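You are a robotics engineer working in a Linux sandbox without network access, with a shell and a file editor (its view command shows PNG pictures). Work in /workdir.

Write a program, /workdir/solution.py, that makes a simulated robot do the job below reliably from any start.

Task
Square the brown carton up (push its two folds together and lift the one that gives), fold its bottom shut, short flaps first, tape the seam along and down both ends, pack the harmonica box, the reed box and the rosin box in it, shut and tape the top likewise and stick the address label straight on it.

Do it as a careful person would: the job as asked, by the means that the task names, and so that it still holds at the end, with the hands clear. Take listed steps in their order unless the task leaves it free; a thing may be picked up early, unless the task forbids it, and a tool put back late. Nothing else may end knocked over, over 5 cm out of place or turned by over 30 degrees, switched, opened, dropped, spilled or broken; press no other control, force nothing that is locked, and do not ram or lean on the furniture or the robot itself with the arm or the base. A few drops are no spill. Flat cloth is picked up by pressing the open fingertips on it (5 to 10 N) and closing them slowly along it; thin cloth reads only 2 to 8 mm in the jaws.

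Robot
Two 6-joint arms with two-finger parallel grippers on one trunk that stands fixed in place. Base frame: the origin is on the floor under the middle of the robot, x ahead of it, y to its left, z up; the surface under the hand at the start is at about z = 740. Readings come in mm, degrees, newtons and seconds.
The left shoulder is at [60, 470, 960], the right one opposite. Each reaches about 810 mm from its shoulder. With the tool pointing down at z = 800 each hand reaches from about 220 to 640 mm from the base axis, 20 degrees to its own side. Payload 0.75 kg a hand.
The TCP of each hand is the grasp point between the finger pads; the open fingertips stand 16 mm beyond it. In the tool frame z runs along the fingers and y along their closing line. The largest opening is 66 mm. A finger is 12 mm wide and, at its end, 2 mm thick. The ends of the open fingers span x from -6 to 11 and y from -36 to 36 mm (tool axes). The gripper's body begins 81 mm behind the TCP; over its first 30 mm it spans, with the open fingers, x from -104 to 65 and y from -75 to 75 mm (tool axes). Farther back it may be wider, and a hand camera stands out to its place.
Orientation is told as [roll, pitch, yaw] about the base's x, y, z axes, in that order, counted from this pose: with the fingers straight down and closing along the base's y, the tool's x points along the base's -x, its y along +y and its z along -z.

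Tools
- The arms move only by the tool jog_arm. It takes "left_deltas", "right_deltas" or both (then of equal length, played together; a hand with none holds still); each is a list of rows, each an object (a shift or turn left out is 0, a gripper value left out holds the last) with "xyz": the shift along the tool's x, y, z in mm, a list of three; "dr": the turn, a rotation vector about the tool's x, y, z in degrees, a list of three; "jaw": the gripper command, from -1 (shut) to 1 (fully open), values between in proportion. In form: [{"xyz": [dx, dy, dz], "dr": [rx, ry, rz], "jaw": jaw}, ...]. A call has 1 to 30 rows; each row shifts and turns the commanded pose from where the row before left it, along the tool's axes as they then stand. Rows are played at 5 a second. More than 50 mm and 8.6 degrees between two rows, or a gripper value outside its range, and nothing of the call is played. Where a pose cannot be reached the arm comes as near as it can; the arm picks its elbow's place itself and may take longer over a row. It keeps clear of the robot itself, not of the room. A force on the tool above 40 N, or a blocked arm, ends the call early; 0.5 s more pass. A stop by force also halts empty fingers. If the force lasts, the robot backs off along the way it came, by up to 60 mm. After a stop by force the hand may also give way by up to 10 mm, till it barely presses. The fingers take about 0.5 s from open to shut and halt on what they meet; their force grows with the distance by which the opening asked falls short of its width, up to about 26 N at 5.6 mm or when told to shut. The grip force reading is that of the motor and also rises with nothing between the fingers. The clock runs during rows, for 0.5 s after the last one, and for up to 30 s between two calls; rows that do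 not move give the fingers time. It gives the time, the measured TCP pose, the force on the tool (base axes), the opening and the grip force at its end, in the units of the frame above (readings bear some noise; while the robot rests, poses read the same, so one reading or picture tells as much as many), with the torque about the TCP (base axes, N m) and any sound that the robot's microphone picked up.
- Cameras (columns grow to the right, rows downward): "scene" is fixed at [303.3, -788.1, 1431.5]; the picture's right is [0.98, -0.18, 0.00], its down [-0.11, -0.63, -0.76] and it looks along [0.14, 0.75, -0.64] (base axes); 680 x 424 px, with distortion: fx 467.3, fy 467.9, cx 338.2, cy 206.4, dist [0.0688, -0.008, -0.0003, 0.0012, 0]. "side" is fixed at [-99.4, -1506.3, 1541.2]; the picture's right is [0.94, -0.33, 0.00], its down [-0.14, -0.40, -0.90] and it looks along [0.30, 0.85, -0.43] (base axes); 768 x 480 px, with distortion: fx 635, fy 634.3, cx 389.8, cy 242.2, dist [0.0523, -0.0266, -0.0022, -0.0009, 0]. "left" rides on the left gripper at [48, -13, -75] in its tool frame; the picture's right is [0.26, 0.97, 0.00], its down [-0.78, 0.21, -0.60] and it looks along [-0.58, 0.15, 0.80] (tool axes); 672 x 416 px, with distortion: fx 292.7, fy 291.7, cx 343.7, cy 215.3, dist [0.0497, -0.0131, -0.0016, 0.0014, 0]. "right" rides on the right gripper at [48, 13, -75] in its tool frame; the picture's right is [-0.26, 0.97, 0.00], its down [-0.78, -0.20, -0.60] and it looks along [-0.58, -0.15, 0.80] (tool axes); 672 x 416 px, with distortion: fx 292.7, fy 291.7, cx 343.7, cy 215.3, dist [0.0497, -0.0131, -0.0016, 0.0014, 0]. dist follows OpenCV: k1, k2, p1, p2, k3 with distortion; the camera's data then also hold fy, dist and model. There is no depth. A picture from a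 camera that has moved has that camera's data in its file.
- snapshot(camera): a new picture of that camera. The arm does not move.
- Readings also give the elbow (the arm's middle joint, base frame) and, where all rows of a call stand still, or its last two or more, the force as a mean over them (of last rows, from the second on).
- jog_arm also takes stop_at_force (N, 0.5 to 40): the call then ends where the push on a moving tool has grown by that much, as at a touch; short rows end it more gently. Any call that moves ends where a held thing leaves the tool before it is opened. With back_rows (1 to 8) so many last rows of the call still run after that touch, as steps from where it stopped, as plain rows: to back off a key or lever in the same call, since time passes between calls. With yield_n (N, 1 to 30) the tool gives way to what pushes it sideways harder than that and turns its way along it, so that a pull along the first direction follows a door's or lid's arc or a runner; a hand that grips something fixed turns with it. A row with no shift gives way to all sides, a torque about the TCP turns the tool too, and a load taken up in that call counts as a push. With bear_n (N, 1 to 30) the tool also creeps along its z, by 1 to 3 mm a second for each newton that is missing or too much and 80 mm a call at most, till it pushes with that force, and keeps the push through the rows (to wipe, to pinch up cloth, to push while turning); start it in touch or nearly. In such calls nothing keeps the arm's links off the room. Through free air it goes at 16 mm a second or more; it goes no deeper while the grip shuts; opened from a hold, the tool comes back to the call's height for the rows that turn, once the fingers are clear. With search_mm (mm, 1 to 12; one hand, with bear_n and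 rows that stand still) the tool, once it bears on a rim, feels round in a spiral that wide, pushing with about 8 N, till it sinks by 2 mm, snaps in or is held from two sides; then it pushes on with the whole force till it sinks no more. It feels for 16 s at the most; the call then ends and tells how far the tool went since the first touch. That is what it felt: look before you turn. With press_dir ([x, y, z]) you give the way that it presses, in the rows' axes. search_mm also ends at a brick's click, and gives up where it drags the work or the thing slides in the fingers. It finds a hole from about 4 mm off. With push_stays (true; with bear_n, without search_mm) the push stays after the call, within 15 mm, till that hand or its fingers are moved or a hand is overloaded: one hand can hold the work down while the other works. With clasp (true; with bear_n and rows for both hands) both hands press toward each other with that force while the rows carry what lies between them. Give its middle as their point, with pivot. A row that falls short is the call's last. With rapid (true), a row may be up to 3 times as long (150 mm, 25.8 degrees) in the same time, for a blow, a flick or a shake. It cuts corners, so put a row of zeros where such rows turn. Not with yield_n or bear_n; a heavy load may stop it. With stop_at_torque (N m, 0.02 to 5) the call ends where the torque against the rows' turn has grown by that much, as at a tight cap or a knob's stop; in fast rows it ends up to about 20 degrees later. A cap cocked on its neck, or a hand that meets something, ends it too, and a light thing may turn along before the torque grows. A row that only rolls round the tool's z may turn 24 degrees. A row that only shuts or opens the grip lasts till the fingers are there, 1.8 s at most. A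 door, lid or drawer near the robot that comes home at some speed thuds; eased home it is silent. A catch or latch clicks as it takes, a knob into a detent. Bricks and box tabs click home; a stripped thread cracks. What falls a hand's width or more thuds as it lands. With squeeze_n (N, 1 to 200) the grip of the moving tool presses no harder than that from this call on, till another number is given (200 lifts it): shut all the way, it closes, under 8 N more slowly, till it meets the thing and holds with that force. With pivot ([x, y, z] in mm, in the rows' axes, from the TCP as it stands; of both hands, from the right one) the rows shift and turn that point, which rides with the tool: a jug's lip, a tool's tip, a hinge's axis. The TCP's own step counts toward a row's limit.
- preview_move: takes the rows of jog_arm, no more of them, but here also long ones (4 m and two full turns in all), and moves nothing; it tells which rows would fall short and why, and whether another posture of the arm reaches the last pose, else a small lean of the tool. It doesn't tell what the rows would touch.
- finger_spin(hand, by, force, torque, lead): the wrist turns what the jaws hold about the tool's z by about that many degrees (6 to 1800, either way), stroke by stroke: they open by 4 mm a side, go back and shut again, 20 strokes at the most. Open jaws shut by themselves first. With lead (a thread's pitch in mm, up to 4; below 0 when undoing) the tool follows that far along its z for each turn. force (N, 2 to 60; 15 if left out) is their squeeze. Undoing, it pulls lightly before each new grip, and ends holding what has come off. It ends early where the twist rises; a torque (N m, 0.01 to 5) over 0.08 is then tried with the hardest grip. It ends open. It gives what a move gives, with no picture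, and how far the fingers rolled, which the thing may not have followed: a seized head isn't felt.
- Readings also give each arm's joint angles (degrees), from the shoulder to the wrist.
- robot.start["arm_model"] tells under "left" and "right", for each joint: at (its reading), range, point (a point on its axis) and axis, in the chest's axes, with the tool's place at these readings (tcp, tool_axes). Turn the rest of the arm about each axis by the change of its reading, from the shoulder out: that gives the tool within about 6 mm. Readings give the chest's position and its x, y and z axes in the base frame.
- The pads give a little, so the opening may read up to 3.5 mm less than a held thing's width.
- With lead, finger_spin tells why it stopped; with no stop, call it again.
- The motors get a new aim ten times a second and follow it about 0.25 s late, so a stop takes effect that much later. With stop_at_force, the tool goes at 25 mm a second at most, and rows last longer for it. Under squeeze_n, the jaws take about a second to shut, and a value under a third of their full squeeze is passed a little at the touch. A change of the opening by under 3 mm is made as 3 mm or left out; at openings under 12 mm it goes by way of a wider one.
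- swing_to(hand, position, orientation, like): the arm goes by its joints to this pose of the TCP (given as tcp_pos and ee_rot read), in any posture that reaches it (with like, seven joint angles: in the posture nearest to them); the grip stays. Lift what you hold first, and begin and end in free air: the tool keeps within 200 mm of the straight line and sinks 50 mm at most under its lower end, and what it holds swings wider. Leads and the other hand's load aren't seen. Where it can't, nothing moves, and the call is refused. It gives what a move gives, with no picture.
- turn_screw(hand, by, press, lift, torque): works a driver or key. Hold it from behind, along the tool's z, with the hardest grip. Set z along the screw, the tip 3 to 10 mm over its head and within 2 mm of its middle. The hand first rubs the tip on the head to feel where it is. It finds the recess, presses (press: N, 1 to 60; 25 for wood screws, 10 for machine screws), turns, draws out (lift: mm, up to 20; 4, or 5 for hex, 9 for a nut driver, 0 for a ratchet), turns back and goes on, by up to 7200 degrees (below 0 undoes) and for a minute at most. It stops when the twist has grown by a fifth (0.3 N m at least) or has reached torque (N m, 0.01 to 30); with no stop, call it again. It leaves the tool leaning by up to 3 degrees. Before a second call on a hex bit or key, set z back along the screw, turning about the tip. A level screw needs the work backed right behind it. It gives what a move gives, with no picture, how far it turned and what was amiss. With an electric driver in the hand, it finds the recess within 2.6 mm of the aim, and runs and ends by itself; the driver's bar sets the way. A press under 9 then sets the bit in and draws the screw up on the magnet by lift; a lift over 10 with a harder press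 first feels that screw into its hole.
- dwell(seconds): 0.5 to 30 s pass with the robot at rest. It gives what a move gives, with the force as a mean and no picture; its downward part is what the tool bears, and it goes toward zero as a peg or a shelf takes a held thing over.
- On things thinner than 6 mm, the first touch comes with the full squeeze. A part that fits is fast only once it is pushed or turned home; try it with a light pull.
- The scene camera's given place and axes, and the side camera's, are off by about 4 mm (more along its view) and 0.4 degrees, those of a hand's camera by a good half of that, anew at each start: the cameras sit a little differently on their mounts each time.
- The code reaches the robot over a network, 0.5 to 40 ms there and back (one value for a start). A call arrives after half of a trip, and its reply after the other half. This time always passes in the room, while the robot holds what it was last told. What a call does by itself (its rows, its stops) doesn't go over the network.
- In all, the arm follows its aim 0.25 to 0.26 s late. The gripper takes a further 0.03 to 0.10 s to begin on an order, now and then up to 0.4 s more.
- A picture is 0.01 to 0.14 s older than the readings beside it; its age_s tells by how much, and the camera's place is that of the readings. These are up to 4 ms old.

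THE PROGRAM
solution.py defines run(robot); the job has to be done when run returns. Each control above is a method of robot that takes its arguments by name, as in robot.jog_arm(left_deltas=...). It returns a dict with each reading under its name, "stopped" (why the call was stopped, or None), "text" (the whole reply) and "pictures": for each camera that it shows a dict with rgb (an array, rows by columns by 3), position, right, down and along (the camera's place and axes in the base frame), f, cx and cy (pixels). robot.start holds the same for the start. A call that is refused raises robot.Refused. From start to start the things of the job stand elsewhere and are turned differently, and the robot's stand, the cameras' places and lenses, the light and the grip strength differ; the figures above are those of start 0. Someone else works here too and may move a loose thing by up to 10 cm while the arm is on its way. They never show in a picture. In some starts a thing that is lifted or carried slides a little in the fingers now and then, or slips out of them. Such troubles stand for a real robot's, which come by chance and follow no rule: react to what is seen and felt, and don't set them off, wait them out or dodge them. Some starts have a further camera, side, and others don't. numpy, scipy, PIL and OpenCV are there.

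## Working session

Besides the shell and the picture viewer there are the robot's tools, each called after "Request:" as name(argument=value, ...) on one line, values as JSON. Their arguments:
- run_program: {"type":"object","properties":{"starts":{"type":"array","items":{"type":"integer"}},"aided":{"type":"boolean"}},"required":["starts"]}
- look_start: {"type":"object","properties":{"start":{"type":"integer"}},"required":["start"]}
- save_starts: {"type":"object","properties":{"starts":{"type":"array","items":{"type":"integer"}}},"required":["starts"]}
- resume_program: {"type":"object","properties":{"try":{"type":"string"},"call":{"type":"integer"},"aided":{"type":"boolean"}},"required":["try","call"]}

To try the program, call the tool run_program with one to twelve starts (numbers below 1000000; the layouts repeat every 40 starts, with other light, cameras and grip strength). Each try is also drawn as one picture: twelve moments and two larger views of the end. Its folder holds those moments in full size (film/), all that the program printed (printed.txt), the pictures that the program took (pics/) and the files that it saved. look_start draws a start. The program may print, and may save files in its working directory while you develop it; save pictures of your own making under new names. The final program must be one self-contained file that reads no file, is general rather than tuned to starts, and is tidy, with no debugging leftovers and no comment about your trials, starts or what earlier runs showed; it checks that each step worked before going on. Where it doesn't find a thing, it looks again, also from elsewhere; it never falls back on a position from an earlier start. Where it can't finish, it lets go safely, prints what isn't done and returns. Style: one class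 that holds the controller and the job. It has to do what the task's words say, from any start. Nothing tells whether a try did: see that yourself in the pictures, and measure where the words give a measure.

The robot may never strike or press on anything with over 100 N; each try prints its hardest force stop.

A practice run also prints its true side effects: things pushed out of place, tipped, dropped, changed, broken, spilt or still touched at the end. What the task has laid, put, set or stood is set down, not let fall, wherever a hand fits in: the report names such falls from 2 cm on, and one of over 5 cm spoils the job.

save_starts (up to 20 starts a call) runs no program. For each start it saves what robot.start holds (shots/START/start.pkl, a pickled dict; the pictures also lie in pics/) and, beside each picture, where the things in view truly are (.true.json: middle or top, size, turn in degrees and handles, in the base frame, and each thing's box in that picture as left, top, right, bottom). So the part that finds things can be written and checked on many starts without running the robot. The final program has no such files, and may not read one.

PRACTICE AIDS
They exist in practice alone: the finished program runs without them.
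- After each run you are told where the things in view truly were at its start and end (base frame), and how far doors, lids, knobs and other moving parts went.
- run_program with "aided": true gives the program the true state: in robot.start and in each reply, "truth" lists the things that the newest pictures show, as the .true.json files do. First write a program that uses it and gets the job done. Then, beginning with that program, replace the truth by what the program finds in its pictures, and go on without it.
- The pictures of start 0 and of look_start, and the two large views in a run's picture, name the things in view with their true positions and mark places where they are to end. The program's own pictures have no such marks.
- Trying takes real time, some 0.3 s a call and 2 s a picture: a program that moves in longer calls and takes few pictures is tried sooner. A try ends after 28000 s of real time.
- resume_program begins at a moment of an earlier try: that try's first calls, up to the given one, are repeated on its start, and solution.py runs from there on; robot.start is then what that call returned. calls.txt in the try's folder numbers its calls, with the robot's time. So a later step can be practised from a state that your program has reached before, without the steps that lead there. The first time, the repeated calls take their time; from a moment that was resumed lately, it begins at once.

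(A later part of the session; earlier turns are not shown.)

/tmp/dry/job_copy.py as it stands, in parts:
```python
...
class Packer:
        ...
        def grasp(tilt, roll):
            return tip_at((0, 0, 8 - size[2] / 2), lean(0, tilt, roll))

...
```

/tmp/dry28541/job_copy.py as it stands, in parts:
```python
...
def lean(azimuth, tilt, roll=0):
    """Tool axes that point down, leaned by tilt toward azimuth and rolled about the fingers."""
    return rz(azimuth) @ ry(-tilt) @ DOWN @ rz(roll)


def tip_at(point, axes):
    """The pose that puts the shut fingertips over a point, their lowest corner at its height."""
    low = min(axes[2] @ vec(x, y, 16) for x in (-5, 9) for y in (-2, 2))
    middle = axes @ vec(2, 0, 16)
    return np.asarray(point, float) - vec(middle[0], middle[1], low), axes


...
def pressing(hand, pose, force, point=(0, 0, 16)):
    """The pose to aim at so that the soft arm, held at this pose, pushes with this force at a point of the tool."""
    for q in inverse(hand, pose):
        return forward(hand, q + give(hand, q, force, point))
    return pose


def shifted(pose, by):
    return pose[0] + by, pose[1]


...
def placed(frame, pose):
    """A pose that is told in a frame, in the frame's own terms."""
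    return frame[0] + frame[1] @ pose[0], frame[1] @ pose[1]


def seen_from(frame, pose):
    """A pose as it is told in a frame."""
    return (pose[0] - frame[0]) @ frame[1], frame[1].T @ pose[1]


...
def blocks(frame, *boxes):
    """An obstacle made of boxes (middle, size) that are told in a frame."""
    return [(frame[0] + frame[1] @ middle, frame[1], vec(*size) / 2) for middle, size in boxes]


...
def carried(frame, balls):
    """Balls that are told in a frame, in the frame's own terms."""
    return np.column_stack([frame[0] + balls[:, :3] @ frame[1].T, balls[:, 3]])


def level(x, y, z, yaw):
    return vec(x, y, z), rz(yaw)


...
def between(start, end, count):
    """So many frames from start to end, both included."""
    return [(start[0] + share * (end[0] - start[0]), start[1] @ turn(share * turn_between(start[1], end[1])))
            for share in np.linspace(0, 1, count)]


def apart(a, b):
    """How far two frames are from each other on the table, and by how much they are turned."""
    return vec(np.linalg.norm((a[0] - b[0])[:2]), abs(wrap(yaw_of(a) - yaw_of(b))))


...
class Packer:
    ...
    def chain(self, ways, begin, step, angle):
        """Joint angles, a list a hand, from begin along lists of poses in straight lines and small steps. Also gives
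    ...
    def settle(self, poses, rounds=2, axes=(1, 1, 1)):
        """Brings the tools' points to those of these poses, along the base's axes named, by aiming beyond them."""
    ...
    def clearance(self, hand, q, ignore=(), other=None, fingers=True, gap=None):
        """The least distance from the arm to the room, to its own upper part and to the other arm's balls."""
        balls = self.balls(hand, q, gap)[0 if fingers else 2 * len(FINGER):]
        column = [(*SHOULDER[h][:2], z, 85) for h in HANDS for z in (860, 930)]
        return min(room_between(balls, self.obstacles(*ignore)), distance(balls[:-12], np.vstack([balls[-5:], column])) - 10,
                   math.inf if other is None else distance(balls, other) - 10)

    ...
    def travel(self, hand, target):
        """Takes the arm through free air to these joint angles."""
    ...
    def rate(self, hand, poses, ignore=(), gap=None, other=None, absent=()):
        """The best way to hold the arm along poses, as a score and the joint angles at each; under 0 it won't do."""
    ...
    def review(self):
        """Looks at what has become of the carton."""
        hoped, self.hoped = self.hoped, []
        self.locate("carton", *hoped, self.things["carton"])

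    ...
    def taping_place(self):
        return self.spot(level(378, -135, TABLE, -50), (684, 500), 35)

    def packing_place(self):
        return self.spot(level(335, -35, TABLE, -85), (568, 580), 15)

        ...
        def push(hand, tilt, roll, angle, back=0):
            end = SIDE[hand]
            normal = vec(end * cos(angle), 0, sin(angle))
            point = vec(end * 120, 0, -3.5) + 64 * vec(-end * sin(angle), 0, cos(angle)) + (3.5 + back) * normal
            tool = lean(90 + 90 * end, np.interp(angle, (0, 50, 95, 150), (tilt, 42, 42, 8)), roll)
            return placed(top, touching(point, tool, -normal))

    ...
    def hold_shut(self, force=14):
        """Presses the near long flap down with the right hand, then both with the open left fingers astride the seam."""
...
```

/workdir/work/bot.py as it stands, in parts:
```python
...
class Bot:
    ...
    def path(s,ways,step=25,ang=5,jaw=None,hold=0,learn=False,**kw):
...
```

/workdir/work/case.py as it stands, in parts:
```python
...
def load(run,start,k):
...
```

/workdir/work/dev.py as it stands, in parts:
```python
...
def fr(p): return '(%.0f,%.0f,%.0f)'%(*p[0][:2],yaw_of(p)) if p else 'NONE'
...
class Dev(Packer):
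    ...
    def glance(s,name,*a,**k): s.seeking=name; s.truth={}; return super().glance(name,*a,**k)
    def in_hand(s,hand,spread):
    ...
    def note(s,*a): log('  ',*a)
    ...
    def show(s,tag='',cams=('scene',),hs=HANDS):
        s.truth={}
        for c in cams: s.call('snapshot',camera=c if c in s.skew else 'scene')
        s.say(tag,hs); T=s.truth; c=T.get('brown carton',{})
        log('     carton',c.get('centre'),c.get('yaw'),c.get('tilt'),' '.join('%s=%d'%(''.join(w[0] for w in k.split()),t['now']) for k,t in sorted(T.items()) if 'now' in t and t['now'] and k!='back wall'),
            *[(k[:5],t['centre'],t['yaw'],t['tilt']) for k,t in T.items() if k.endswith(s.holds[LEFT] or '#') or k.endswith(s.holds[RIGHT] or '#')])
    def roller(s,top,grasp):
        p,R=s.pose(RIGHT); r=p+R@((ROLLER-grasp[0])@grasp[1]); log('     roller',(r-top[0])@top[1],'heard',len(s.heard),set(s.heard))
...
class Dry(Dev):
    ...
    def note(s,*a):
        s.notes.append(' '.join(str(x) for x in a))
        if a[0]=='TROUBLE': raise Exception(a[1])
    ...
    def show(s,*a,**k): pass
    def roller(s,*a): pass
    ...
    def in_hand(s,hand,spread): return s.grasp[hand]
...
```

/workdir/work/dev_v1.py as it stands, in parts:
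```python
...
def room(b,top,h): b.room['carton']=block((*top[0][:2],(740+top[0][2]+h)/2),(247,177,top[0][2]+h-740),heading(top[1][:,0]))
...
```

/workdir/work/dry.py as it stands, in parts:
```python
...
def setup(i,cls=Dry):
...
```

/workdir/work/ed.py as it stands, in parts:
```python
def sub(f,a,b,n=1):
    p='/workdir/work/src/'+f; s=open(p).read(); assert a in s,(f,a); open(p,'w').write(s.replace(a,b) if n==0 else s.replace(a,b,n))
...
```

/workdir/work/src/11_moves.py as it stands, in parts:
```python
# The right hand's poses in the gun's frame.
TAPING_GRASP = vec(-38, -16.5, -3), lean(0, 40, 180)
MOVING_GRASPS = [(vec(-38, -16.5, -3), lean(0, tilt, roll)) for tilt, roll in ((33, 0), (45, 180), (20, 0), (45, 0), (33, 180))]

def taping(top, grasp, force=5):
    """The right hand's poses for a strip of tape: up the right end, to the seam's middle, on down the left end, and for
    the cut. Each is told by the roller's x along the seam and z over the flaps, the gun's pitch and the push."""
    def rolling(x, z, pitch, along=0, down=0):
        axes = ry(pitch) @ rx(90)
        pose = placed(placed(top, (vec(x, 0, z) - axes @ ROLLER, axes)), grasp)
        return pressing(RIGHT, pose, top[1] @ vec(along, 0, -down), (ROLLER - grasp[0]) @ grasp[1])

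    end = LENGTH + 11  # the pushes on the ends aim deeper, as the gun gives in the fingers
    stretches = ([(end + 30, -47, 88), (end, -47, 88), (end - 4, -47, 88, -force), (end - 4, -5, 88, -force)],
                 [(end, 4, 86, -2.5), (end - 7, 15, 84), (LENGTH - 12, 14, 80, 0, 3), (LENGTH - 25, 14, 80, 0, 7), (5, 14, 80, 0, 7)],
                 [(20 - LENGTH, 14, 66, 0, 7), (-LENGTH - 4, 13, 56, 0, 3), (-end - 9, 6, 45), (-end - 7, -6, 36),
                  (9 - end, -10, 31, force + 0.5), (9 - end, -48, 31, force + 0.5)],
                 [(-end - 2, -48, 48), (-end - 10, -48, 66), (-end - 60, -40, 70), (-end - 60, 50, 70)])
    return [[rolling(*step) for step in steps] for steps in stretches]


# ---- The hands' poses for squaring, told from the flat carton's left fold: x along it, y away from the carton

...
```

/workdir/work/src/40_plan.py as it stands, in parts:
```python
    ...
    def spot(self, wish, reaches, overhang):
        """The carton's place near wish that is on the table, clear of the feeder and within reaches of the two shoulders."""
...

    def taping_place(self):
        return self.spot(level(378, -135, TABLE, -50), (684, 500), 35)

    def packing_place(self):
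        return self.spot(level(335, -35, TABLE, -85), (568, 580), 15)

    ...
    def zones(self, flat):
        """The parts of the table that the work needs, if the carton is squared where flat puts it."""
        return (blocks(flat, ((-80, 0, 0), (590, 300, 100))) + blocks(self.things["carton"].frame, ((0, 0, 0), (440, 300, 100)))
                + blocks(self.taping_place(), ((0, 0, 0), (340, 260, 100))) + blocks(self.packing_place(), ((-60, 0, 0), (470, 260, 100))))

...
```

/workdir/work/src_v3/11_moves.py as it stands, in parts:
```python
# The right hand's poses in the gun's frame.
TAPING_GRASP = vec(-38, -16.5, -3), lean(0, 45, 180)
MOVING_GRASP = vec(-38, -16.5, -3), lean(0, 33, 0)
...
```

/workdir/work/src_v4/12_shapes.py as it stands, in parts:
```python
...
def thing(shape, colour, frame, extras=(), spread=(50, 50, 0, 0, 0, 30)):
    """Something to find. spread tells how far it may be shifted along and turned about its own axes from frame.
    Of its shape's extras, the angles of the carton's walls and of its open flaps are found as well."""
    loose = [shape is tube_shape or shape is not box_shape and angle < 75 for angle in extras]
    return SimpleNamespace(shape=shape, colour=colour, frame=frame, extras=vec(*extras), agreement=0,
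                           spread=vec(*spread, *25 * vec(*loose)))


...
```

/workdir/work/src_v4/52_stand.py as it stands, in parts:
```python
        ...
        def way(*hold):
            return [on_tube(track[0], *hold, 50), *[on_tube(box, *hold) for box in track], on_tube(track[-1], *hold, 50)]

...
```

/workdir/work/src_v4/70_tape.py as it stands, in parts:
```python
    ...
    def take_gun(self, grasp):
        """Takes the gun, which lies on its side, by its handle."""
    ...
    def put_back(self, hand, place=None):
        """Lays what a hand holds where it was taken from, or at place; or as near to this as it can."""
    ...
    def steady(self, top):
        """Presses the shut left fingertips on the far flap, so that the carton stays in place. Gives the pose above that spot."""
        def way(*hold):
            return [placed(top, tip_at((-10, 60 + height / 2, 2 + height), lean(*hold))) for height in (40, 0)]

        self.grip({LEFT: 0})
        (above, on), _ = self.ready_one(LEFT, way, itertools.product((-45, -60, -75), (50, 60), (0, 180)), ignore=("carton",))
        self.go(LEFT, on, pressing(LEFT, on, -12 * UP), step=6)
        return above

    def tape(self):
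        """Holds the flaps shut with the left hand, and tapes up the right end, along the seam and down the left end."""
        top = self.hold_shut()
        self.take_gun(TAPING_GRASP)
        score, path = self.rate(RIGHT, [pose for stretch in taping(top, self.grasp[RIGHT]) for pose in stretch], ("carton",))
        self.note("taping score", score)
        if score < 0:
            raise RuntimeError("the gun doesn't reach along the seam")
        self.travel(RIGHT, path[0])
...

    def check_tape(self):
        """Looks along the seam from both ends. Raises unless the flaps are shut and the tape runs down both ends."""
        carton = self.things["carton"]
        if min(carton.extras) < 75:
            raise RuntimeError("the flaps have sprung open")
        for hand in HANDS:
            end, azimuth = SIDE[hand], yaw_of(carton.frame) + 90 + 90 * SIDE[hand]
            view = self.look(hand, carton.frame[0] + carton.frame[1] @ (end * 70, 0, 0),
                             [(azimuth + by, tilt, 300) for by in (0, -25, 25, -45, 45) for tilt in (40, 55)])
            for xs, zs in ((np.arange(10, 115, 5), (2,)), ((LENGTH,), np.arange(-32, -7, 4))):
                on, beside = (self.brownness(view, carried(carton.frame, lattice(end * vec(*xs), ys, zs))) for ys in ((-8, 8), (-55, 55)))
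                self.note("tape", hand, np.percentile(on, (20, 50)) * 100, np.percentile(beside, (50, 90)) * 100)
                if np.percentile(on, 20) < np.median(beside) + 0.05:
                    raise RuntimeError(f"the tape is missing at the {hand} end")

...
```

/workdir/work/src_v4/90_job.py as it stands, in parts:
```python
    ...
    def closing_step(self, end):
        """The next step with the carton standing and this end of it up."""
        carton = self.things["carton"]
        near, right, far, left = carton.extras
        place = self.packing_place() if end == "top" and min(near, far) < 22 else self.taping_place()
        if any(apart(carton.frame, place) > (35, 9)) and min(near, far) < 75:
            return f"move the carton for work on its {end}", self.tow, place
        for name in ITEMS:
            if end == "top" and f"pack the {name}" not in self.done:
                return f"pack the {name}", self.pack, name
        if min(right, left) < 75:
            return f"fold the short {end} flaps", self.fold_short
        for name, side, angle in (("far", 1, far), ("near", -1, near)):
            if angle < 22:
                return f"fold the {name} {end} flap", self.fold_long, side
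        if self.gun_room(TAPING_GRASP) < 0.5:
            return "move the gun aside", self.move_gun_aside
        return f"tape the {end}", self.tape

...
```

```bash
cd /workdir; cat > work/des1.py <<'EOF'
import sys; sys.path.insert(0,'/workdir/work')
from dry import *
for i in range(40):
    b=setup(i); t=b.taping_place(); p=b.packing_place()
    print(i,'edge %.0f'%b.edge,'tape',fr(t),'pack',fr(p),'label',fr(b.things['label'].frame),'gun',fr(b.things['gun'].frame))
EOF
python3 work/des1.py; cat work/src/35_survey.py | sed -n 60,170p
```

```text
0 edge 211 tape (378,-135,-50) pack (335,-27,-85) label (545,40,-2) gun (415,-585,22)
1 edge 202 tape (378,-135,-50) pack (335,-27,-85) label (520,70,0) gun (415,-593,20)
2 edge 211 tape (378,-135,-50) pack (335,-27,-85) label (581,10,3) gun (509,-534,21)
3 edge 214 tape (378,-135,-50) pack (335,-27,-85) label (521,46,1) gun (468,-625,12)
4 edge 232 tape (378,-135,-50) pack (335,-27,-85) label (559,66,3) gun (445,-635,30)
5 edge 214 tape (378,-135,-50) pack (335,-27,-85) label (500,21,0) gun (430,-693,22)
6 edge 217 tape (378,-135,-50) pack (311,-35,-85) label (467,122,0) gun (362,-533,10)
7 edge 256 tape (378,-135,-50) pack (339,-23,-85) label (586,23,-21) gun (561,-650,17)
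8 edge 295 tape (406,-119,-50) pack (379,1,-85) label (569,49,-16) gun (640,-632,6)
9 edge 244 tape (378,-135,-50) pack (335,-27,-85) label (576,141,-32) gun (450,-541,20)
10 edge 211 tape (374,-135,-50) pack (299,-39,-85) label (460,34,-0) gun (392,-541,11)
11 edge 220 tape (378,-135,-50) pack (335,-27,-85) label (594,-19,-1) gun (543,-597,11)
12 edge 280 tape (394,-127,-50) pack (363,-11,-85) label (620,70,0) gun (507,-587,11)
13 edge 244 tape (378,-135,-50) pack (335,-27,-85) label (564,47,15) gun (477,-610,29)
14 edge 211 tape (378,-135,-50) pack (335,-27,-85) label (577,-91,21) gun (384,-597,9)
15 edge 244 tape (378,-135,-50) pack (335,-27,-85) label (570,20,0) gun (459,-638,11)
16 edge 286 tape (398,-123,-50) pack (371,-3,-85) label (623,144,-18) gun (552,-612,8)
17 edge 238 tape (378,-135,-50) pack (335,-27,-85) label (553,40,6) gun (436,-654,5)
18 edge 214 tape (378,-135,-50) pack (335,-27,-85) label (520,20,0) gun (412,-641,8)
19 edge 253 tape (378,-135,-50) pack (339,-23,-85) label (565,143,7) gun (447,-538,8)
20 edge 217 tape (378,-135,-50) pack (299,-27,-85) label (459,72,14) gun (499,-550,30)
21 edge 211 tape (378,-135,-50) pack (335,-27,-85) label (534,-40,3) gun (414,-592,8)
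22 edge 220 tape (378,-135,-50) pack (307,-35,-85) label (466,77,1) gun (331,-608,31)
23 edge 214 tape (378,-135,-50) pack (335,-27,-85) label (531,84,3) gun (520,-557,-11)
24 edge 238 tape (378,-135,-50) pack (335,-27,-85) label (580,108,-12) gun (499,-534,9)
25 edge 223 tape (378,-135,-50) pack (303,-47,-85) label (460,71,-8) gun (414,-616,10)
26 edge 244 tape (378,-135,-50) pack (323,-35,-85) label (477,113,-8) gun (531,-574,-7)
27 edge 214 tape (378,-135,-50) pack (335,-27,-85) label (520,70,0) gun (420,-583,11)
28 edge 226 tape (378,-135,-50) pack (311,-35,-85) label (470,70,0) gun (365,-585,10)
29 edge 220 tape (378,-135,-50) pack (335,-27,-85) label (577,33,22) gun (478,-586,35)
30 edge 244 tape (378,-135,-50) pack (335,-27,-85) label (520,27,10) gun (397,-604,-11)
31 edge 220 tape (378,-135,-50) pack (327,-31,-85) label (480,115,10) gun (448,-597,-1)
32 edge 244 tape (378,-135,-50) pack (335,-27,-85) label (599,49,4) gun (483,-643,16)
33 edge 244 tape (378,-135,-50) pack (335,-27,-85) label (570,120,0) gun (465,-534,11)
34 edge 214 tape (378,-135,-50) pack (303,-47,-85) label (454,131,-1) gun (332,-585,13)
35 edge 202 tape (378,-135,-50) pack (335,-27,-85) label (520,20,0) gun (406,-636,8)
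36 edge 205 tape (378,-135,-50) pack (335,-27,-85) label (532,114,-6) gun (423,-558,-10)
37 edge 208 tape (378,-135,-50) pack (335,-27,-85) label (570,59,-21) gun (410,-616,18)
38 edge 244 tape (378,-135,-50) pack (335,-27,-85) label (570,20,0) gun (465,-638,9)
39 edge 223 tape (370,-135,-50) pack (307,-35,-85) label (471,21,-0) gun (363,-632,10)
            best = best_of(tries)
            rivals = [(each, moved(each, best[1].frame)) for each in guesses if each.shape is best[1].shape is not box_shape]
            if rivals[1:]:
                best = max(best, best_of(rivals), key=merit)
            if best[1].agreement > 0.5:
                return best[1]
        return None

    def locate(self, name, *guesses, hands=HANDS):
        """Looks at a thing, if need be from several sides. It is expected as one of guesses, or else as it last was."""
        guesses = guesses or [self.things[name]]
        self.register(name, guesses[0])
        frame, views = guesses[0].frame, []
        for aside in (0, 35, -35):
            views += self.looks(frame[0] + frame[1] @ np.vstack(guesses[0].shape(*guesses[0].extras)).mean(axis=0), hands, aside)
            found = self.identify(guesses, views)
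            if found:
                self.register(name, found)
                return found
        raise RuntimeError(f"the {name} isn't found")

    def glance(self, name, *hands):
        """Looks at a thing from where the hands are, and gives its place."""
        found = self.identify([self.things[name]], [self.snap(hand) for hand in hands] + self.fixed_views())
        if found:
            self.register(name, found)
        return self.things[name].frame

    def confirm(self, name, *hands):
        """Checks that a thing has stayed in its place, and gives this. Raises if it hasn't."""
        before = self.things[name].frame
        if any(apart(self.glance(name, *hands), before) > (12, 8)):
            raise RuntimeError(f"the {name} has moved")
        return self.things[name].frame

    def in_hand(self, hand, spread):
        """Looks how what a hand holds lies in it, and gives the hand's pose in its frame."""
        known = self.things[self.holds[hand]]
        held = thing(known.shape, known.colour, placed(self.pose(hand), seen_from(self.grasp[hand], ORIGIN)), (), spread)
        self.fit([held], [self.snap(camera) for camera in self.skew])
        if held.agreement < 0.3:
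            raise RuntimeError(f"the {self.holds[hand]} isn't seen in the {hand} hand")
        return seen_from(held.frame, self.pose(hand))

    def hope_for(self, shape=None, frame=None, extras=None):
        """Notes a way in which the step in hand may leave the carton."""
        now = self.things["carton"]
        self.hoped.append(thing(shape or now.shape, "brown", frame or now.frame, now.extras if extras is None else extras))

    def review(self):
        """Looks at what has become of the carton."""
        hoped, self.hoped = self.hoped, []
        self.locate("carton", *hoped, self.things["carton"])

    def survey(self):
        """Looks the table over, finds the things, and learns from their outlines how the arms and cameras are off."""
        self.room["unseen"] = block((500, 0, 780), (900, 1500, 80)) + block((820, -250, 880), (400, 700, 300))
        self.travel(RIGHT, REST)
        views = []
        for jitter in (0, 5):
            for hand in HANDS:
                for q in SURVEY[hand]:
                    self.travel(hand, q + jitter * vec(1, -1, -1, 1, 1, 1))
                    views.append(self.snap(hand))
                self.travel(hand, REST)
            views += self.fixed_views()
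            if self.find_all(views):
                break
        else:
            raise RuntimeError("not all things were found")
        del self.room["unseen"]
        self.home = self.things["gun"].frame
        self.map_table(views)

    def find_all(self, views):
        self.learn_grey(views)
        flat = thing(flat_shape, "brown", level(0, 0, TABLE, 0))
        self.search(flat, views, turns=range(0, 180, 4))
        flats = [thing(flat_shape, "brown", (flat.frame[0], flat.frame[1] @ rz(about))) for about in (0, 180)]
        for each in flats:
            self.fit([each], views, (25, 18, 12, 8, 5, 4), calibrate=True)
        found = {"carton": max(flats, key=lambda each: each.agreement)}
        self.fit([found["carton"]], views, (12, 8, 5), calibrate=True)
        for name, size in ITEMS.items():
            found[name] = self.find(small_box(name, ORIGIN, size[2]), views, twins=(0, 90))
        found["gun"] = self.find(thing(gun_shape, "blue", level(0, 0, TABLE + 29, 0)), views)
        found["label"] = label = self.find(thing(label_shape, "white", level(0, 0, TABLE + 75, 0)), views)
        label.frame = level(*label.frame[0], wrap(yaw_of(label.frame), 180))
        self.fit(list(found.values()), views, (5, 4, 3), calibrate=True)
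        for name, each in found.items():
            self.register(name, each)
        return min(each.agreement for each in found.values()) > 0.45

    def map_table(self, views):
        """Finds the bare table and its near edge, and takes whatever else stands at its far side as an obstacle."""
        colours = np.array([self.from_above(view, view.balanced, TABLE) for view in views])
        sight = np.array([self.from_above(view, view.hidden, TABLE, 1) == 0 for view in views])
        shade = colours.mean(axis=3)
        grey = sight & (np.ptp(colours, axis=3) < 0.07 * shade) & (np.abs(shade - 1) < 0.35)
        bare = cv2.medianBlur((grey.sum(axis=0) > 0.3 * sight.sum(axis=0)).astype(np.uint8), 5)
        blue = np.ma.median(np.ma.array(colours[..., 2], mask=~sight), axis=0)  # the table is bluer than the floor
        xs, ys = GRID[1:-1, 0, 0], GRID[0, 1:-1, 1]
        rise = np.ma.median(blue[2:] - blue[:-2], axis=1)
        self.edge = xs[np.argmax(rise * (xs > 180) * (xs < 400))]
        fall = np.ma.median((blue[:, :-2] - blue[:, 2:])[1:-1][np.abs(xs - self.edge - 150) < 140], axis=0)
        self.end = ys[np.argmax(fall * (ys > 330))]
        known = [box for name in self.things for box in self.room[name]]
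        other = [(x, y) for x, y in GRID[1::3, 1::3][cv2.dilate(bare, np.ones((5, 5)))[1::3, 1::3] == 0]
                 if x > self.edge + 400 and room_between(vec((x, y, TABLE, 0)), known) > 45]
        self.room["clutter"] = [box for middle in range(-700, 461, 60)
                                for box in block((190 + min([x for x, y in other if abs(y - middle) <= 30] + [900]), middle, 880), (400, 60, 280))]
```

```bash
cd /workdir; cat > work/des2.py <<'EOF'
import sys; sys.path.insert(0,'/workdir/work')
from dry import *
b=setup(1)
for n in list(b.room):
    if n not in('table','shelf','wall'): del b.room[n]
def path(top,grasp,p):
    def rolling(x, z, pitch, along=0, down=0):
        axes = ry(pitch) @ rx(90)
        pose = placed(placed(top, (vec(x, 0, z) - axes @ ROLLER, axes)), grasp)
        return pressing(RIGHT, pose, top[1] @ vec(along, 0, -down), (ROLLER - grasp[0]) @ grasp[1])
    e=LENGTH+11
    S=[(e+30,-47,88),(e,-47,88,-5),(e,-5,88,-5),(e-7,15,86),(5,14,85,0,7),(20-LENGTH,14,66,0,7),(-LENGTH-4,13,56,0,5),(-e-9,8,p+8),(-e-7,0,p),(6-e,0,p,5.5),(6-e,-42,p,5.5),(-e-10,-42,60),(-e-60,50,70)]
    return [rolling(*s) for s in S]
def sc(z,x,y,yaw,p):
    top=level(x,y,z,yaw)
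    return min(b.rate(RIGHT,path(top,(vec(-38,-16.5,-3),lean(0,t,180)),p),gap=22)[0] for t in (45,52))
for z in eval(sys.argv[1]):
  for x in (380,420):
    print('z',z,'x',x,'rows y; cols yaw -20..-80')
    for y in (-100,-135,-170,-205,-240):
        row=[]
        for yaw in range(-20,-81,-10):
            best='--'
            for p in (35,30,25,20,15,10,5):
                if sc(z,x,y,yaw,p)>2: best='%2d'%p
                else: break
            row.append(best)
        print('  ',y,*row,flush=True)
EOF
export OMP_NUM_THREADS=1 OPENBLAS_NUM_THREADS=1; (python3 work/des2.py "[927]" > /tmp/a.txt & python3 work/des2.py "[842]" >/tmp/b.txt; wait); cat /tmp/a.txt /tmp/b.txt
```

```text
z 927 x 380 rows y; cols yaw -20..-80
   -100  5  5 10 -- -- -- --
   -135  5  5  5 35 -- -- --
   -170  5  5  5  5 -- -- --
   -205  5  5  5  5 25 -- --
   -240  5  5  5  5  5 35 --
z 927 x 420 rows y; cols yaw -20..-80
   -100  5  5  5 -- -- -- --
   -135  5  5  5 35 -- -- --
   -170  5  5  5  5 -- -- --
   -205  5  5  5  5 25 -- --
   -240  5  5  5  5  5 -- --
z 842 x 380 rows y; cols yaw -20..-80
   -100 25 25 25 -- -- -- --
   -135 25 25 25 25 -- -- --
   -170 25 25 25 25 35 -- --
   -205 25 25 25 25 25 -- --
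   -240 25 25 25 25 25 30 --
z 842 x 420 rows y; cols yaw -20..-80
   -100 25 25 25 -- -- -- --
   -135 25 25 25 25 -- -- --
   -170 25 25 25 25 35 -- --
   -205 25 25 25 25 25 -- --
   -240 25 25 25 25 25 30 --
```

```bash
cd /workdir; cat work/src/52_stand.py; cat > work/des3.py <<'EOF'
import sys; sys.path.insert(0,'/workdir/work')
from dry import *
class D2(Dry):
    def ready(s,way,options,common=((),),**k):
        def rated(hand, shared):
            entries = [(*s.rate(hand, way(hand, *shared, *own), other=None, **k), (*shared, *own)) for own in options[hand]]
            return max(e[0] for e in entries)
        s.res=[max(rated(h,c) for c in common) for h in options]; raise StopIteration
def sc(b,f,*a):
    try: f(*a)
    except StopIteration: return min(b.res)
b=setup(1,D2)
for n in list(b.room):
    if n not in('table','shelf','wall'): del b.room[n]
for z in eval(sys.argv[1]):
  for x in (380,410):
    print('z',z,'x',x,'rows y; cols yaw -30,-38,-44,-50; short/long/hold/steady')
    for y in (-80,-110,-135,-160):
        row=[]
        for yaw in (-30,-38,-44,-50):
            top=level(x,y,z,yaw); b.things['carton']=thing(box_shape if z>900 else upright_shape,'brown',top,(0,0,0,0))
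            r=[sc(b,b.fold_short) if z>900 else 0,min(sc(b,b.fold_long,1),sc(b,b.fold_long,-1)) if z>900 else 0,sc(b,b.hold_shut),sc(b,b.steady,top)]
            row.append('/'.join('%3d'%max(v,-99) for v in r))
        print('  ',y,*row,sep='   ',flush=True)
EOF
grep -n "^def " work/src/12_shapes.py; export OMP_NUM_THREADS=1 OPENBLAS_NUM_THREADS=1; (python3 work/des3.py "[927]" > /tmp/a.txt 2>&1 & python3 work/des3.py "[842]" >/tmp/b.txt 2>&1; wait); cat /tmp/a.txt /tmp/b.txt
```

```text
    def stand_up(self):
        """Takes the lying tube by its upper near flap and stands it at the taping place, that end up."""
        tube, place = placed(self.things["carton"].frame, TUBE), self.taping_place()
        swing = turn_between(tube[1], place[1])[2]

        def tipped(pitch, lift):
            """The tube pitched up over its far lower edge, which is drawn to its place on the way."""
            late = max(pitch, 60)
            frame = tube[1] @ rz((late - 60) / 30 * swing)
            first = tube[0] + tube[1] @ vec(85 * cos(self.things["carton"].extras[0]), -TALL, 0)
            last = place[0] + frame @ (vec(0, -BREADTH, 0) + rx(90 - late) @ vec(0, 2 * BREADTH, 2 * TALL))
            axes = frame @ rx(90 - pitch)
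            centre = first + min(pitch / 50, 1) * (last - first) - axes @ vec(0, BREADTH, TALL)
            return vec(*centre[:2], TABLE + BREADTH * cos(pitch) + TALL * sin(pitch) + lift), axes

        track = [tipped(*step) for step in zip((0, 10, 20, 30, 40, 50, 60, 68, 76, 84, 90), (0, 2, 3, 4, 6, 8, 8, 5, 4, 3, 0))]

        def way(*hold):
            return [on_tube(track[0], *hold, 50), *[on_tube(box, *hold) for box in track], on_tube(track[-1], *hold, 50)]

        self.grip({LEFT: 48})
        poses, _ = self.ready_one(LEFT, way, TUBE_HOLDS, ignore=("carton",))
        self.confirm("carton", LEFT)
        self.go(LEFT, poses[1], step=10)
        self.grip({LEFT: 0})
        self.check_grip(LEFT, "flap", 3)
        self.hope_for(upturned_shape, shifted(place, (TALL + WALL) * UP), (0,) * 4)
        self.show("pinched")
        self.go(LEFT, *poses[2:-1], step=10, angle=3)
        self.grip({LEFT: 40})
        self.go(LEFT, poses[-1], step=10)
        self.show("free")
        self.review()
5:def cuboid(xs, ys, zs):
9:def drum(x, y, radius, zs):
13:def panels(angle, upper, lower):
27:def flat_shape():
37:def tube_shape(angle):
41:def upturned_shape(*flaps):
45:def upright_shape(*flaps):
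49:def box_shape(*size):
53:def gun_shape():
58:def label_shape():
62:def thing(shape, colour, frame, extras=(), spread=(50, 50, 0, 0, 0, 30)):
70:def moved(known, frame):
74:def small_box(name, frame, height):
80:def footprint(box, frame, margin=0):
86:def project(view, eye, points):
97:def sample(image, pixels, beyond=0):
102:def likeness(view, colour):
118:def outline(solids, eye, spacing):
139:def edges(view, colour, pixels, outward, reach):
z 927 x 380 rows y; cols yaw -30,-38,-44,-50; short/long/hold/steady
     -80   -99/ 25/ 25/ 25   -99/ 25/ 25/ 25    -1/ 25/ 25/ 25    13/ 25/ 25/ 25
     -110   -99/ 25/ 25/ 25   -99/ 25/ 25/ 25     6/ 25/ 25/ 25    15/ 25/ 25/ 25
     -135   -99/ 23/ 25/ 25   -99/ 25/ 25/ 25     5/ 25/ 23/ 25     5/ 25/ 25/ 23
     -160   -99/ 17/ 19/ 25   -99/ 25/ 25/ 25   -99/ 25/ 25/ 24   -99/ 25/ 20/ 19
z 927 x 410 rows y; cols yaw -30,-38,-44,-50; short/long/hold/steady
     -80   -99/ 25/ 25/ 25   -99/ 25/ 25/ 25   -99/ 25/ 25/ 25   -99/ 25/ 25/ 25
     -110   -99/ 25/ 25/ 25   -99/ 25/ 24/ 25   -99/ 25/ 25/ 25     4/ 25/ 25/ 22
     -135   -99/ 23/ 24/ 25   -99/ 25/ 25/ 25   -99/ 25/ 22/ 23    -3/ 25/ 21/ 18
     -160   -99/ 17/ 16/ 22   -99/ 24/ 22/ 23   -99/ 25/ 24/ 19   -99/ 25/ 20/ 12
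z 842 x 380 rows y; cols yaw -30,-38,-44,-50; short/long/hold/steady
     -80     0/  0/ 23/ 25     0/  0/ 19/ 24     0/  0/ 16/ 25     0/  0/ 13/ 23
     -110     0/  0/ 22/ 25     0/  0/ 18/ 21     0/  0/ 16/ 23     0/  0/ 15/ 19
     -135     0/  0/ 21/ 22     0/  0/ 17/ 19     0/  0/ 15/ 19     0/  0/ 14/ 16
     -160     0/  0/ 19/ 18     0/  0/ 17/ 19     0/  0/ 15/ 16     0/  0/ 13/ 12
z 842 x 410 rows y; cols yaw -30,-38,-44,-50; short/long/hold/steady
     -80     0/  0/ 25/ 25     0/  0/ 21/ 25     0/  0/ 17/ 23     0/  0/ 13/ 19
     -110     0/  0/ 25/ 21     0/  0/ 21/ 22     0/  0/ 19/ 19     0/  0/ 17/ 15
     -135     0/  0/ 22/ 18     0/  0/ 20/ 19     0/  0/ 18/ 15     0/  0/ 16/ 11
     -160     0/  0/ 17/ 14     0/  0/ 20/ 15     0/  0/ 17/ 12     0/  0/ 15/  7
```

```bash
cd /workdir; cp -r work/src work/src_v5; cat work/ed.py; cat work/src/58_pack.py; sed -n 1,58p work/src/35_survey.py
```

```text
def sub(f,a,b,n=1):
    p='/workdir/work/src/'+f; s=open(p).read(); assert a in s,(f,a); open(p,'w').write(s.replace(a,b) if n==0 else s.replace(a,b,n))
def cut(f,a,b,new=''):
    """replaces from a up to (not including) b"""
    p='/workdir/work/src/'+f; s=open(p).read(); i=s.index(a); j=s.index(b,i) if b else len(s); open(p,'w').write(s[:i]+new+s[j:])

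    # ---- Moving the small boxes

    def plan_carry(self, name, frame, routes):
        """The best way to take a small box at frame and set it down along one of routes, lists of its poses; or None."""
        _, width, height = self.things[name].extras
        opening = min(OPENING, width + 16)
        for hand in HANDS:
            plans = []
            for tilt, roll in itertools.product((0, 12, -12, 22, -22, 40, -40), (0, 180)):
                grasp = tip_at((0, 0, 8 - height / 2), lean(0, tilt, roll))
                tool = placed(frame, grasp)
                first, path = self.rate(hand, [shifted(tool, 70 * UP), tool], (name,), opening)
                if first > 0:
                    fingers = self.balls(hand, path[1], opening)[:2 * len(FINGER)]
                    first = min(first, 2 * room_between(fingers, self.obstacles("table", name)) + 12)
                for route in routes if first > 0 else ():
                    second, later = self.rate(hand, [placed(pose, grasp) for pose in route], (name,), width + 10)
                    if second > 0:
                        plans.append(SimpleNamespace(merit=min(first, second) + 0.05 * (first + second), hand=hand, grasp=grasp,
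                                                     opening=opening, first=path[0], later=later[0], route=route))
            if plans:
                return max(plans, key=lambda plan: plan.merit)
        return None

    def draw_near(self, name, routes):
        """Drags a small box that no hand can take to a place at which one can."""
        box = self.things[name]
        start, (length, width, height) = box.frame, box.extras
        spots = [vec(x * (length / 2 - 9), y * (width / 2 - 9), height / 2) for x in (0, 1, -1) for y in (0, 1, -1)]
        obstacles = self.obstacles("table", name)
        least = min(room_between(footprint(box, start), obstacles), 5) - 2
        for by in sorted(itertools.product(range(-160, 161, 20), repeat=2), key=lambda by: math.hypot(*by))[1:]:
            goal = shifted(start, (*by, 0))
            if (goal[0][0] > self.edge + 25 and all(room_between(footprint(box, frame), obstacles) > least for frame in between(start, goal, 8))
                    and all(self.plan_carry(name, frame, routes) for frame in between(start, goal, 4)[2:]) and self.drag_alone(name, goal, spots)):
                return
        raise RuntimeError(f"no hand finds a way to move the {name}")

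    def carry(self, name, routes):
        """Takes a small box and sets it down along the best of routes, lists of its poses."""
        self.handled = name
        for _ in range(3):
            plan = self.plan_carry(name, self.things[name].frame, routes)
            if plan:
                break
            self.draw_near(name, routes)
        else:
            raise RuntimeError(f"the {name} doesn't come within reach")
        hand, (length, width, _) = plan.hand, self.things[name].extras
        self.note(name, hand, plan.grasp[1][:, 2], "score %.0f" % plan.merit)
        self.clear_for(hand)
        self.grip({hand: OPENING})
        self.travel(hand, plan.first)
        above = shifted(placed(self.confirm(name, hand), plan.grasp), 28 * UP)
        self.go(hand, above)
        tool = placed(self.confirm(name, hand), plan.grasp)
        self.grip({hand: plan.opening})
        self.settle({hand: shifted(tool, 28 * UP)})
        self.nudge(hand, -28 * UP, step=8)
        self.grip({hand: 0}, squeeze_n=10)
        self.show("gripped")
        self.take(hand, name, width, plan.grasp, vec(*[(x * (length - width), 0, 0, width / 2) for x in (-0.5, 0, 0.5)]))
        self.go(hand, shifted(tool, 70 * UP), step=10)
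        self.travel(hand, plan.later)
        self.set_down(hand, plan.route, width + 8)

    def check_grip(self, hand, name, width):
        if not max(width - 6, 0.6) < self.gap(hand) < width + 4:
            raise RuntimeError(f"the {name} isn't in the {hand} hand")

    def check_hold(self, hand):
        if self.gap(hand) < 12:
            raise RuntimeError(f"the {self.holds[hand]} has slipped from the {hand} hand")

    def take(self, hand, name, width, grasp, balls, weight=0):
        """Checks that a hand holds a thing, which is these balls in its own frame, and from now on counts it as its load."""
        self.check_grip(hand, name, width)
        inside = seen_from(grasp, ORIGIN)
        self.holds[hand], self.grasp[hand], self.load[hand] = name, grasp, carried(inside, balls)
        self.burden[hand] = weight, inside[0]
        del self.room[name]

    def set_down(self, hand, route, opening):
        """Takes what a hand holds along route, a list of its poses, lets go of it and comes back the same way."""
        name = self.holds[hand]
        poses = [placed(pose, self.grasp[hand]) for pose in route]
        self.check_hold(hand)
        self.settle({hand: poses[0]})
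        poses = [shifted(pose, self.goal(hand)[0] - poses[0][0]) for pose in poses]
        self.go(hand, *poses[1:-1], shifted(poses[-1], 10 * UP), step=12)
        self.go(hand, poses[-1], step=4)
        self.check_hold(hand)
        self.show("down")
        self.unload(hand)
        self.go(hand, poses[-1], hold=1)
        self.grip({hand: opening}, squeeze_n=200)
        self.register(name, moved(self.things[name], level(*route[-1][0], yaw_of(route[-1]))))
        self.handled = None
        self.go(hand, *poses[-2::-1], step=12)
        self.grip({hand: OPENING})

    def unload(self, hand):
        self.holds[hand], self.load[hand], self.burden[hand] = None, np.zeros((0, 4)), (0, np.zeros(3))

    def pack(self, name):
        """Sets a box into the carton: the two long ones side by side in its middle, the small one on them."""
        top = self.things["carton"].frame
        side = {"reed box": 1, "harmonica box": -1, "rosin box": 0}[name]
        floor = -95 if side else max(self.things[other].extras[2] for other in ITEMS if other != name) - 96
        _, width, height = self.things[name].extras
        rest = floor + width / 2 * sin(15 * abs(side)) + height / 2 * cos(15 * side)
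        steps = [(0, 135, 0), (0, 20, 0), (0, rest + 35, 0), (28, rest + 27, 15), (28, rest, 15)]
        self.room["carton"] = blocks(top, *[((s * (LENGTH - 2), 0, -8), (4, 2 * BREADTH, 188)) for s in (1, -1)],
                                     *[((0, s * (BREADTH - 2), -8), (2 * LENGTH, 4, 188)) for s in (1, -1)])
        self.carry(name, [[placed(top, (vec(0, y * side, z), rx(roll * side) @ rz(about))) for y, z, roll in steps] for about in (0, 180)])
        self.register("carton", self.things["carton"])
        self.handled = name
        if not self.is_packed(name):
            raise RuntimeError(f"the {name} isn't in the carton")
        self.handled = None

    def is_packed(self, name):
        """Looks into the open carton, and tells whether a small box is in it."""
        top = self.things["carton"].frame
        self.clear_for(LEFT)
        view = self.look(LEFT, top[0] - 75 * UP, itertools.product((yaw_of(top), yaw_of(top) + 180), (0, 8), (350, 400)))
        points = carried(top, lattice(range(-110, 111, 5), range(-75, 76, 5), (-65,)))[:, :3]
        shown = sample(likeness(view, ITEM_COLOURS[name]), project(view, self.eye(view), points)[None]) > 0.3
        self.note("inside", name, 25 * shown.sum())
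        if 25 * shown.sum() < 700:
            return False
        self.room.pop(name, None)
        self.done.add(f"pack the {name}")
        return True

    def register(self, name, found):
        """Keeps a thing that was found, and takes it as an obstacle."""
        self.things[name] = found
        if name in ("gun", "label"):
            self.room[name] = blocks(found.frame, *(GUN_BOXES if name == "gun" else FEEDER_BOXES))
        else:
            corners = np.vstack(found.shape(*found.extras))
            self.room[name] = blocks(found.frame, ((corners.max(axis=0) + corners.min(axis=0)) / 2, np.ptp(corners, axis=0)))

    def find(self, sought, views, within=2000, twins=(0,)):
        """Searches and fits a thing. Of its turns by twins, which look much alike, it keeps the one that fits best."""
        self.search(sought, views, within)
        tries = [moved(sought, (sought.frame[0], sought.frame[1] @ rz(twin))) for twin in twins]
        for each in tries:
            self.fit([each], views)
        return max(tries, key=lambda each: each.agreement)

    def fixed_views(self):
        return [self.snap(camera) for camera in self.skew if camera not in HANDS]

    def look(self, hand, target, sights):
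        """Takes a picture of target with a hand's camera, from the best of sights: azimuth, tilt and distance."""
        place, axes = self.mount[hand]

        def way(azimuth, tilt, reach, roll):
            sight = lean(azimuth, tilt, roll)
            tool = sight @ rz(90) @ rx(-10) @ axes.T
            return [(target - reach * sight[:, 2] - tool @ place, tool)]

        options = [(*sight, roll) for sight in sights for roll in (0, 45, -45, 90, -90)]
        self.ready_one(hand, way, options)
        return self.snap(hand)

    def looks(self, target, hands, aside=0):
        """Pictures of target from the hands, with open fingers, and from the fixed cameras."""
        if any(self.gap(hand) < 60 for hand in hands):
            self.grip({hand: OPENING for hand in hands})
        views = []
        for hand in hands:
            azimuth = heading(target - SHOULDER[hand]) + aside
            views.append(self.look(hand, target, [(azimuth + by, tilt, 470) for by in (0, -15, 15) for tilt in (35, 48)]))
        return views + self.fixed_views()

    def identify(self, guesses, views):
        """The guess that fits the pictures best, once it is fitted; None if none fits, even after a search. The first
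        guess, which is the likeliest, wins a near tie."""
        def merit(entry):
            return entry[1].agreement + 0.04 * (entry[0] is guesses[0])

        def best_of(tries):
            for _, each in tries:
                self.fit([each], views)
            return max(tries, key=merit)

        for within in (0, 150, 2000):
            tries = [(each, moved(each, each.frame)) for each in guesses]
            for _, each in tries if within else ():
```

```bash
cd /workdir; cat > work/e11.py <<'EOF'
from ed import *
sub('11_moves.py','lean(0, 40, 180)','lean(0, 45, 180)')
cut('11_moves.py','def taping(','# ---- The hands','''def taping(top, grasp, low, force=5):
    """The right hand's poses for a strip of tape: up the right end, to the seam's middle, to its left corner, down the left
    end at the pitch low, and for the cut. Each is told by the roller's x along the seam and z over the flaps, the gun's
    pitch and the push."""
    def rolling(x, z, pitch, along=0, down=0):
        axes = ry(pitch) @ rx(90)
        pose = placed(placed(top, (vec(x, 0, z) - axes @ ROLLER, axes)), grasp)
        return pressing(RIGHT, pose, top[1] @ vec(along, 0, -down), (ROLLER - grasp[0]) @ grasp[1])

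    end = LENGTH + 11
    stretches = ([(end + 30, -47, 88), (end, -47, 88), (end, -47, 88, -force), (end, -2, 88, -force)],
                 [(end - 3, 9, 88, -4, 4), (LENGTH - 3, 13, 88, 0, 8), (5, 13, 88, 0, 9)],
                 [(20 - LENGTH, 13, 78, 0, 9), (-LENGTH - 4, 13, 75, 0, 7), (-end - 4, 16, 60)],
                 [(-end - 8, 2, low), (6 - end, 2, low, force + 0.5), (6 - end, -40, low, force + 0.5), (-end - 8, -40, low)],
                 [(-end - 10, -44, 66), (-end - 25, -30, 70), (-end - 40, 75, 70)])
    return [[rolling(*step) for step in steps] for steps in stretches]


''')
cut('40_plan.py','    def taping_place','    def packing_place','''    def folding_place(self):
        return self.spot(level(378, -135, TABLE, -50), (684, 500), 35)

    def taping_place(self):
        return self.spot(level(398, -135, TABLE, -38), (700, 510), 35)

''')
sub('52_stand.py','self.taping_place()','self.folding_place()')
sub('52_stand.py','at the taping place','at the folding place')
sub('40_plan.py','blocks(self.taping_place(), ((0, 0, 0), (340, 260, 100)))','blocks(self.folding_place(), ((0, 0, 0), (340, 260, 100)))')
sub('90_job.py','''        place = self.packing_place() if end == "top" and min(near, far) < 22 else self.taping_place()
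        if any(apart(carton.frame, place) > (35, 9)) and min(near, far) < 75:
            return f"move the carton for work on its {end}", self.tow, place
''','''        aim, place, leeway = "taping", self.taping_place(), (25, 6)
        if min(near, far) < 22:
            aim, place, leeway = "folding", self.packing_place() if end == "top" else self.folding_place(), (35, 9)
        if any(apart(carton.frame, place) > leeway) and min(near, far) < 75:
            return f"move the carton for {aim} its {end}", self.tow, place
''')
cut('70_tape.py','    def tape(self)','    def check_tape','''    def plan_strip(self, top, grasp, force):
        """The stretches of a strip with the lowest pitch that the arm can follow: the fingers hold the gun best so."""
        for low in (12, 16, 20, 24, 30):
            stretches = taping(top, grasp, low, force)
            found = self.chain({RIGHT: sum(stretches, [])}, self.aimed, 20, 5)
            if found and all(q[2] > 20 and self.clearance(RIGHT, q, ("carton",), fingers=False) > 6 for q in found[0][RIGHT]):
                self.note("low", low)
                return stretches
        raise RuntimeError("the gun doesn't reach along the seam")

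    def roll(self, poses):
        """Takes the gun along poses, and tells whether tape was heard to unwind. Raises if the tape tears."""
        self.heard = []
        self.go(RIGHT, *poses, step=6, hold=1)
        self.note("heard", self.heard)
        if "snap" in self.heard:
            self.done.discard("lay a whole strip")
        return "rip" in self.heard

    def tape(self):
        """Holds the flaps shut with the left hand, and tapes up the right end, along the seam and down the left end."""
        top = self.hold_shut()
        self.take_gun(TAPING_GRASP)
        score, path = self.rate(RIGHT, sum(taping(top, self.grasp[RIGHT], 30), []), ("carton",))
        self.note("taping score", score)
        if score < 0:
            raise RuntimeError("the gun doesn't reach along the seam")
        self.travel(RIGHT, path[0])
        for force in (5, 6.5, 8):
            # The gun's weight swivels it between the pads, by four fifths of what the pictures make of it.
            grasp = between(self.grasp[RIGHT], self.in_hand(RIGHT, (5, 1, 5, 1, 6, 1)), 6)[4]
            top = self.glance("carton")
            up, first, second, down, cut = self.plan_strip(top, grasp, force)
            self.go(RIGHT, up[0])
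            self.settle({RIGHT: up[0]})
            self.go(RIGHT, *up[1:3], step=5, hold=2)
            self.show("on"); self.roller(top, grasp)
            if self.roll(up[3:]):
                break
            self.note("NO RIP")
            self.go(RIGHT, shifted(up[3], 30 * top[1][:, 0]), up[0], step=8)
        else:
            raise RuntimeError("the tape doesn't stick")
        self.roll(first)
        self.show("half"); self.roller(top, grasp)
        self.go(LEFT, shifted(self.pose(LEFT), 15 * UP), placed(top, tip_at((-130, 30, 60), lean(-10, 45, 0))), step=10)
        above = self.steady(top)
        self.roll(second)
        for deeper in (0, 5, 10):
            self.go(RIGHT, down[0], step=8)
            self.roll([shifted(down[1], deeper * top[1][:, 0])])
            self.show("corner"); self.roller(top, grasp)
            sticks = self.roll([shifted(down[2], deeper * top[1][:, 0])])
            self.show("second"); self.roller(top, grasp)
            self.go(RIGHT, down[3], step=6)
            if sticks:
                break
            self.note("NO RIP LEFT")
        self.go(RIGHT, *cut, step=10)
        self.go(LEFT, above, step=10)
        self.put_back(RIGHT)
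        self.review()
        self.check_tape()

''')
sub('70_tape.py','-12 * UP','-15 * UP')
sub('70_tape.py','+ 0.05:','+ 0.025:')
EOF
cd work; python3 e11.py; cat > des2.py <<'EOF'
import sys; sys.path.insert(0,'/workdir/work')
from dry import *
b=setup(1)
for n in list(b.room):
    if n not in('table','shelf','wall'): del b.room[n]
b.last['right_finger_gap']=22; b.load[RIGHT]=carried(seen_from(TAPING_GRASP,ORIGIN),GUN)
def sc(z,x,y,yaw,t):
    top=level(x,y,z,yaw); b.aimed[RIGHT]=REST.copy()
    s,path=b.rate(RIGHT,sum(taping(top,TAPING_GRASP,30),[]))
    if s<0: return '--'
    b.aimed[RIGHT]=path[0]; b.notes=[]
    try: b.plan_strip(top,(TAPING_GRASP[0],lean(0,t,180)),5)
    except RuntimeError: return 'xx'
    return b.notes[-1].split()[1]
for z in eval(sys.argv[1]):
  for x in (375,400,425):
    print('z',z,'x',x,'rows y; cols yaw -26,-32,-38,-44,-50')
    for y in (-105,-135,-165):
        print('  ',y,*[sc(z,x,y,yaw,45)+'/'+sc(z,x,y,yaw,52) for yaw in (-26,-32,-38,-44,-50)],flush=True)
EOF
export OMP_NUM_THREADS=1 OPENBLAS_NUM_THREADS=1; (python3 des2.py "[927]" > /tmp/a.txt 2>&1 & python3 des2.py "[842]" >/tmp/b.txt 2>&1; wait); cat /tmp/a.txt /tmp/b.txt
```

```text
z 927 x 375 rows y; cols yaw -26,-32,-38,-44,-50
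   -105 12/12 12/12 12/12 12/24 --/--
   -135 12/12 12/12 12/12 12/12 12/30
   -165 12/12 12/12 12/12 12/12 12/12
z 927 x 400 rows y; cols yaw -26,-32,-38,-44,-50
   -105 12/12 12/12 12/12 12/24 --/--
   -135 12/12 12/12 12/12 12/12 12/30
   -165 12/12 12/12 12/12 12/12 12/12
z 927 x 425 rows y; cols yaw -26,-32,-38,-44,-50
   -105 12/12 12/12 12/12 12/20 --/--
   -135 12/12 12/12 12/12 12/12 12/30
   -165 12/12 12/12 12/12 12/12 12/12
z 842 x 375 rows y; cols yaw -26,-32,-38,-44,-50
   -105 30/xx 24/30 24/24 24/24 30/xx
   -135 30/xx 24/30 24/24 24/24 24/24
   -165 30/xx 24/30 24/24 24/24 24/24
z 842 x 400 rows y; cols yaw -26,-32,-38,-44,-50
   -105 24/24 24/24 24/24 24/24 30/xx
   -135 24/24 24/24 24/24 24/24 24/24
   -165 24/24 24/24 24/24 24/24 24/24
z 842 x 425 rows y; cols yaw -26,-32,-38,-44,-50
   -105 24/24 24/24 24/24 24/24 30/xx
   -135 24/24 24/24 24/24 24/24 24/24
   -165 24/24 24/24 24/24 24/24 24/24
```

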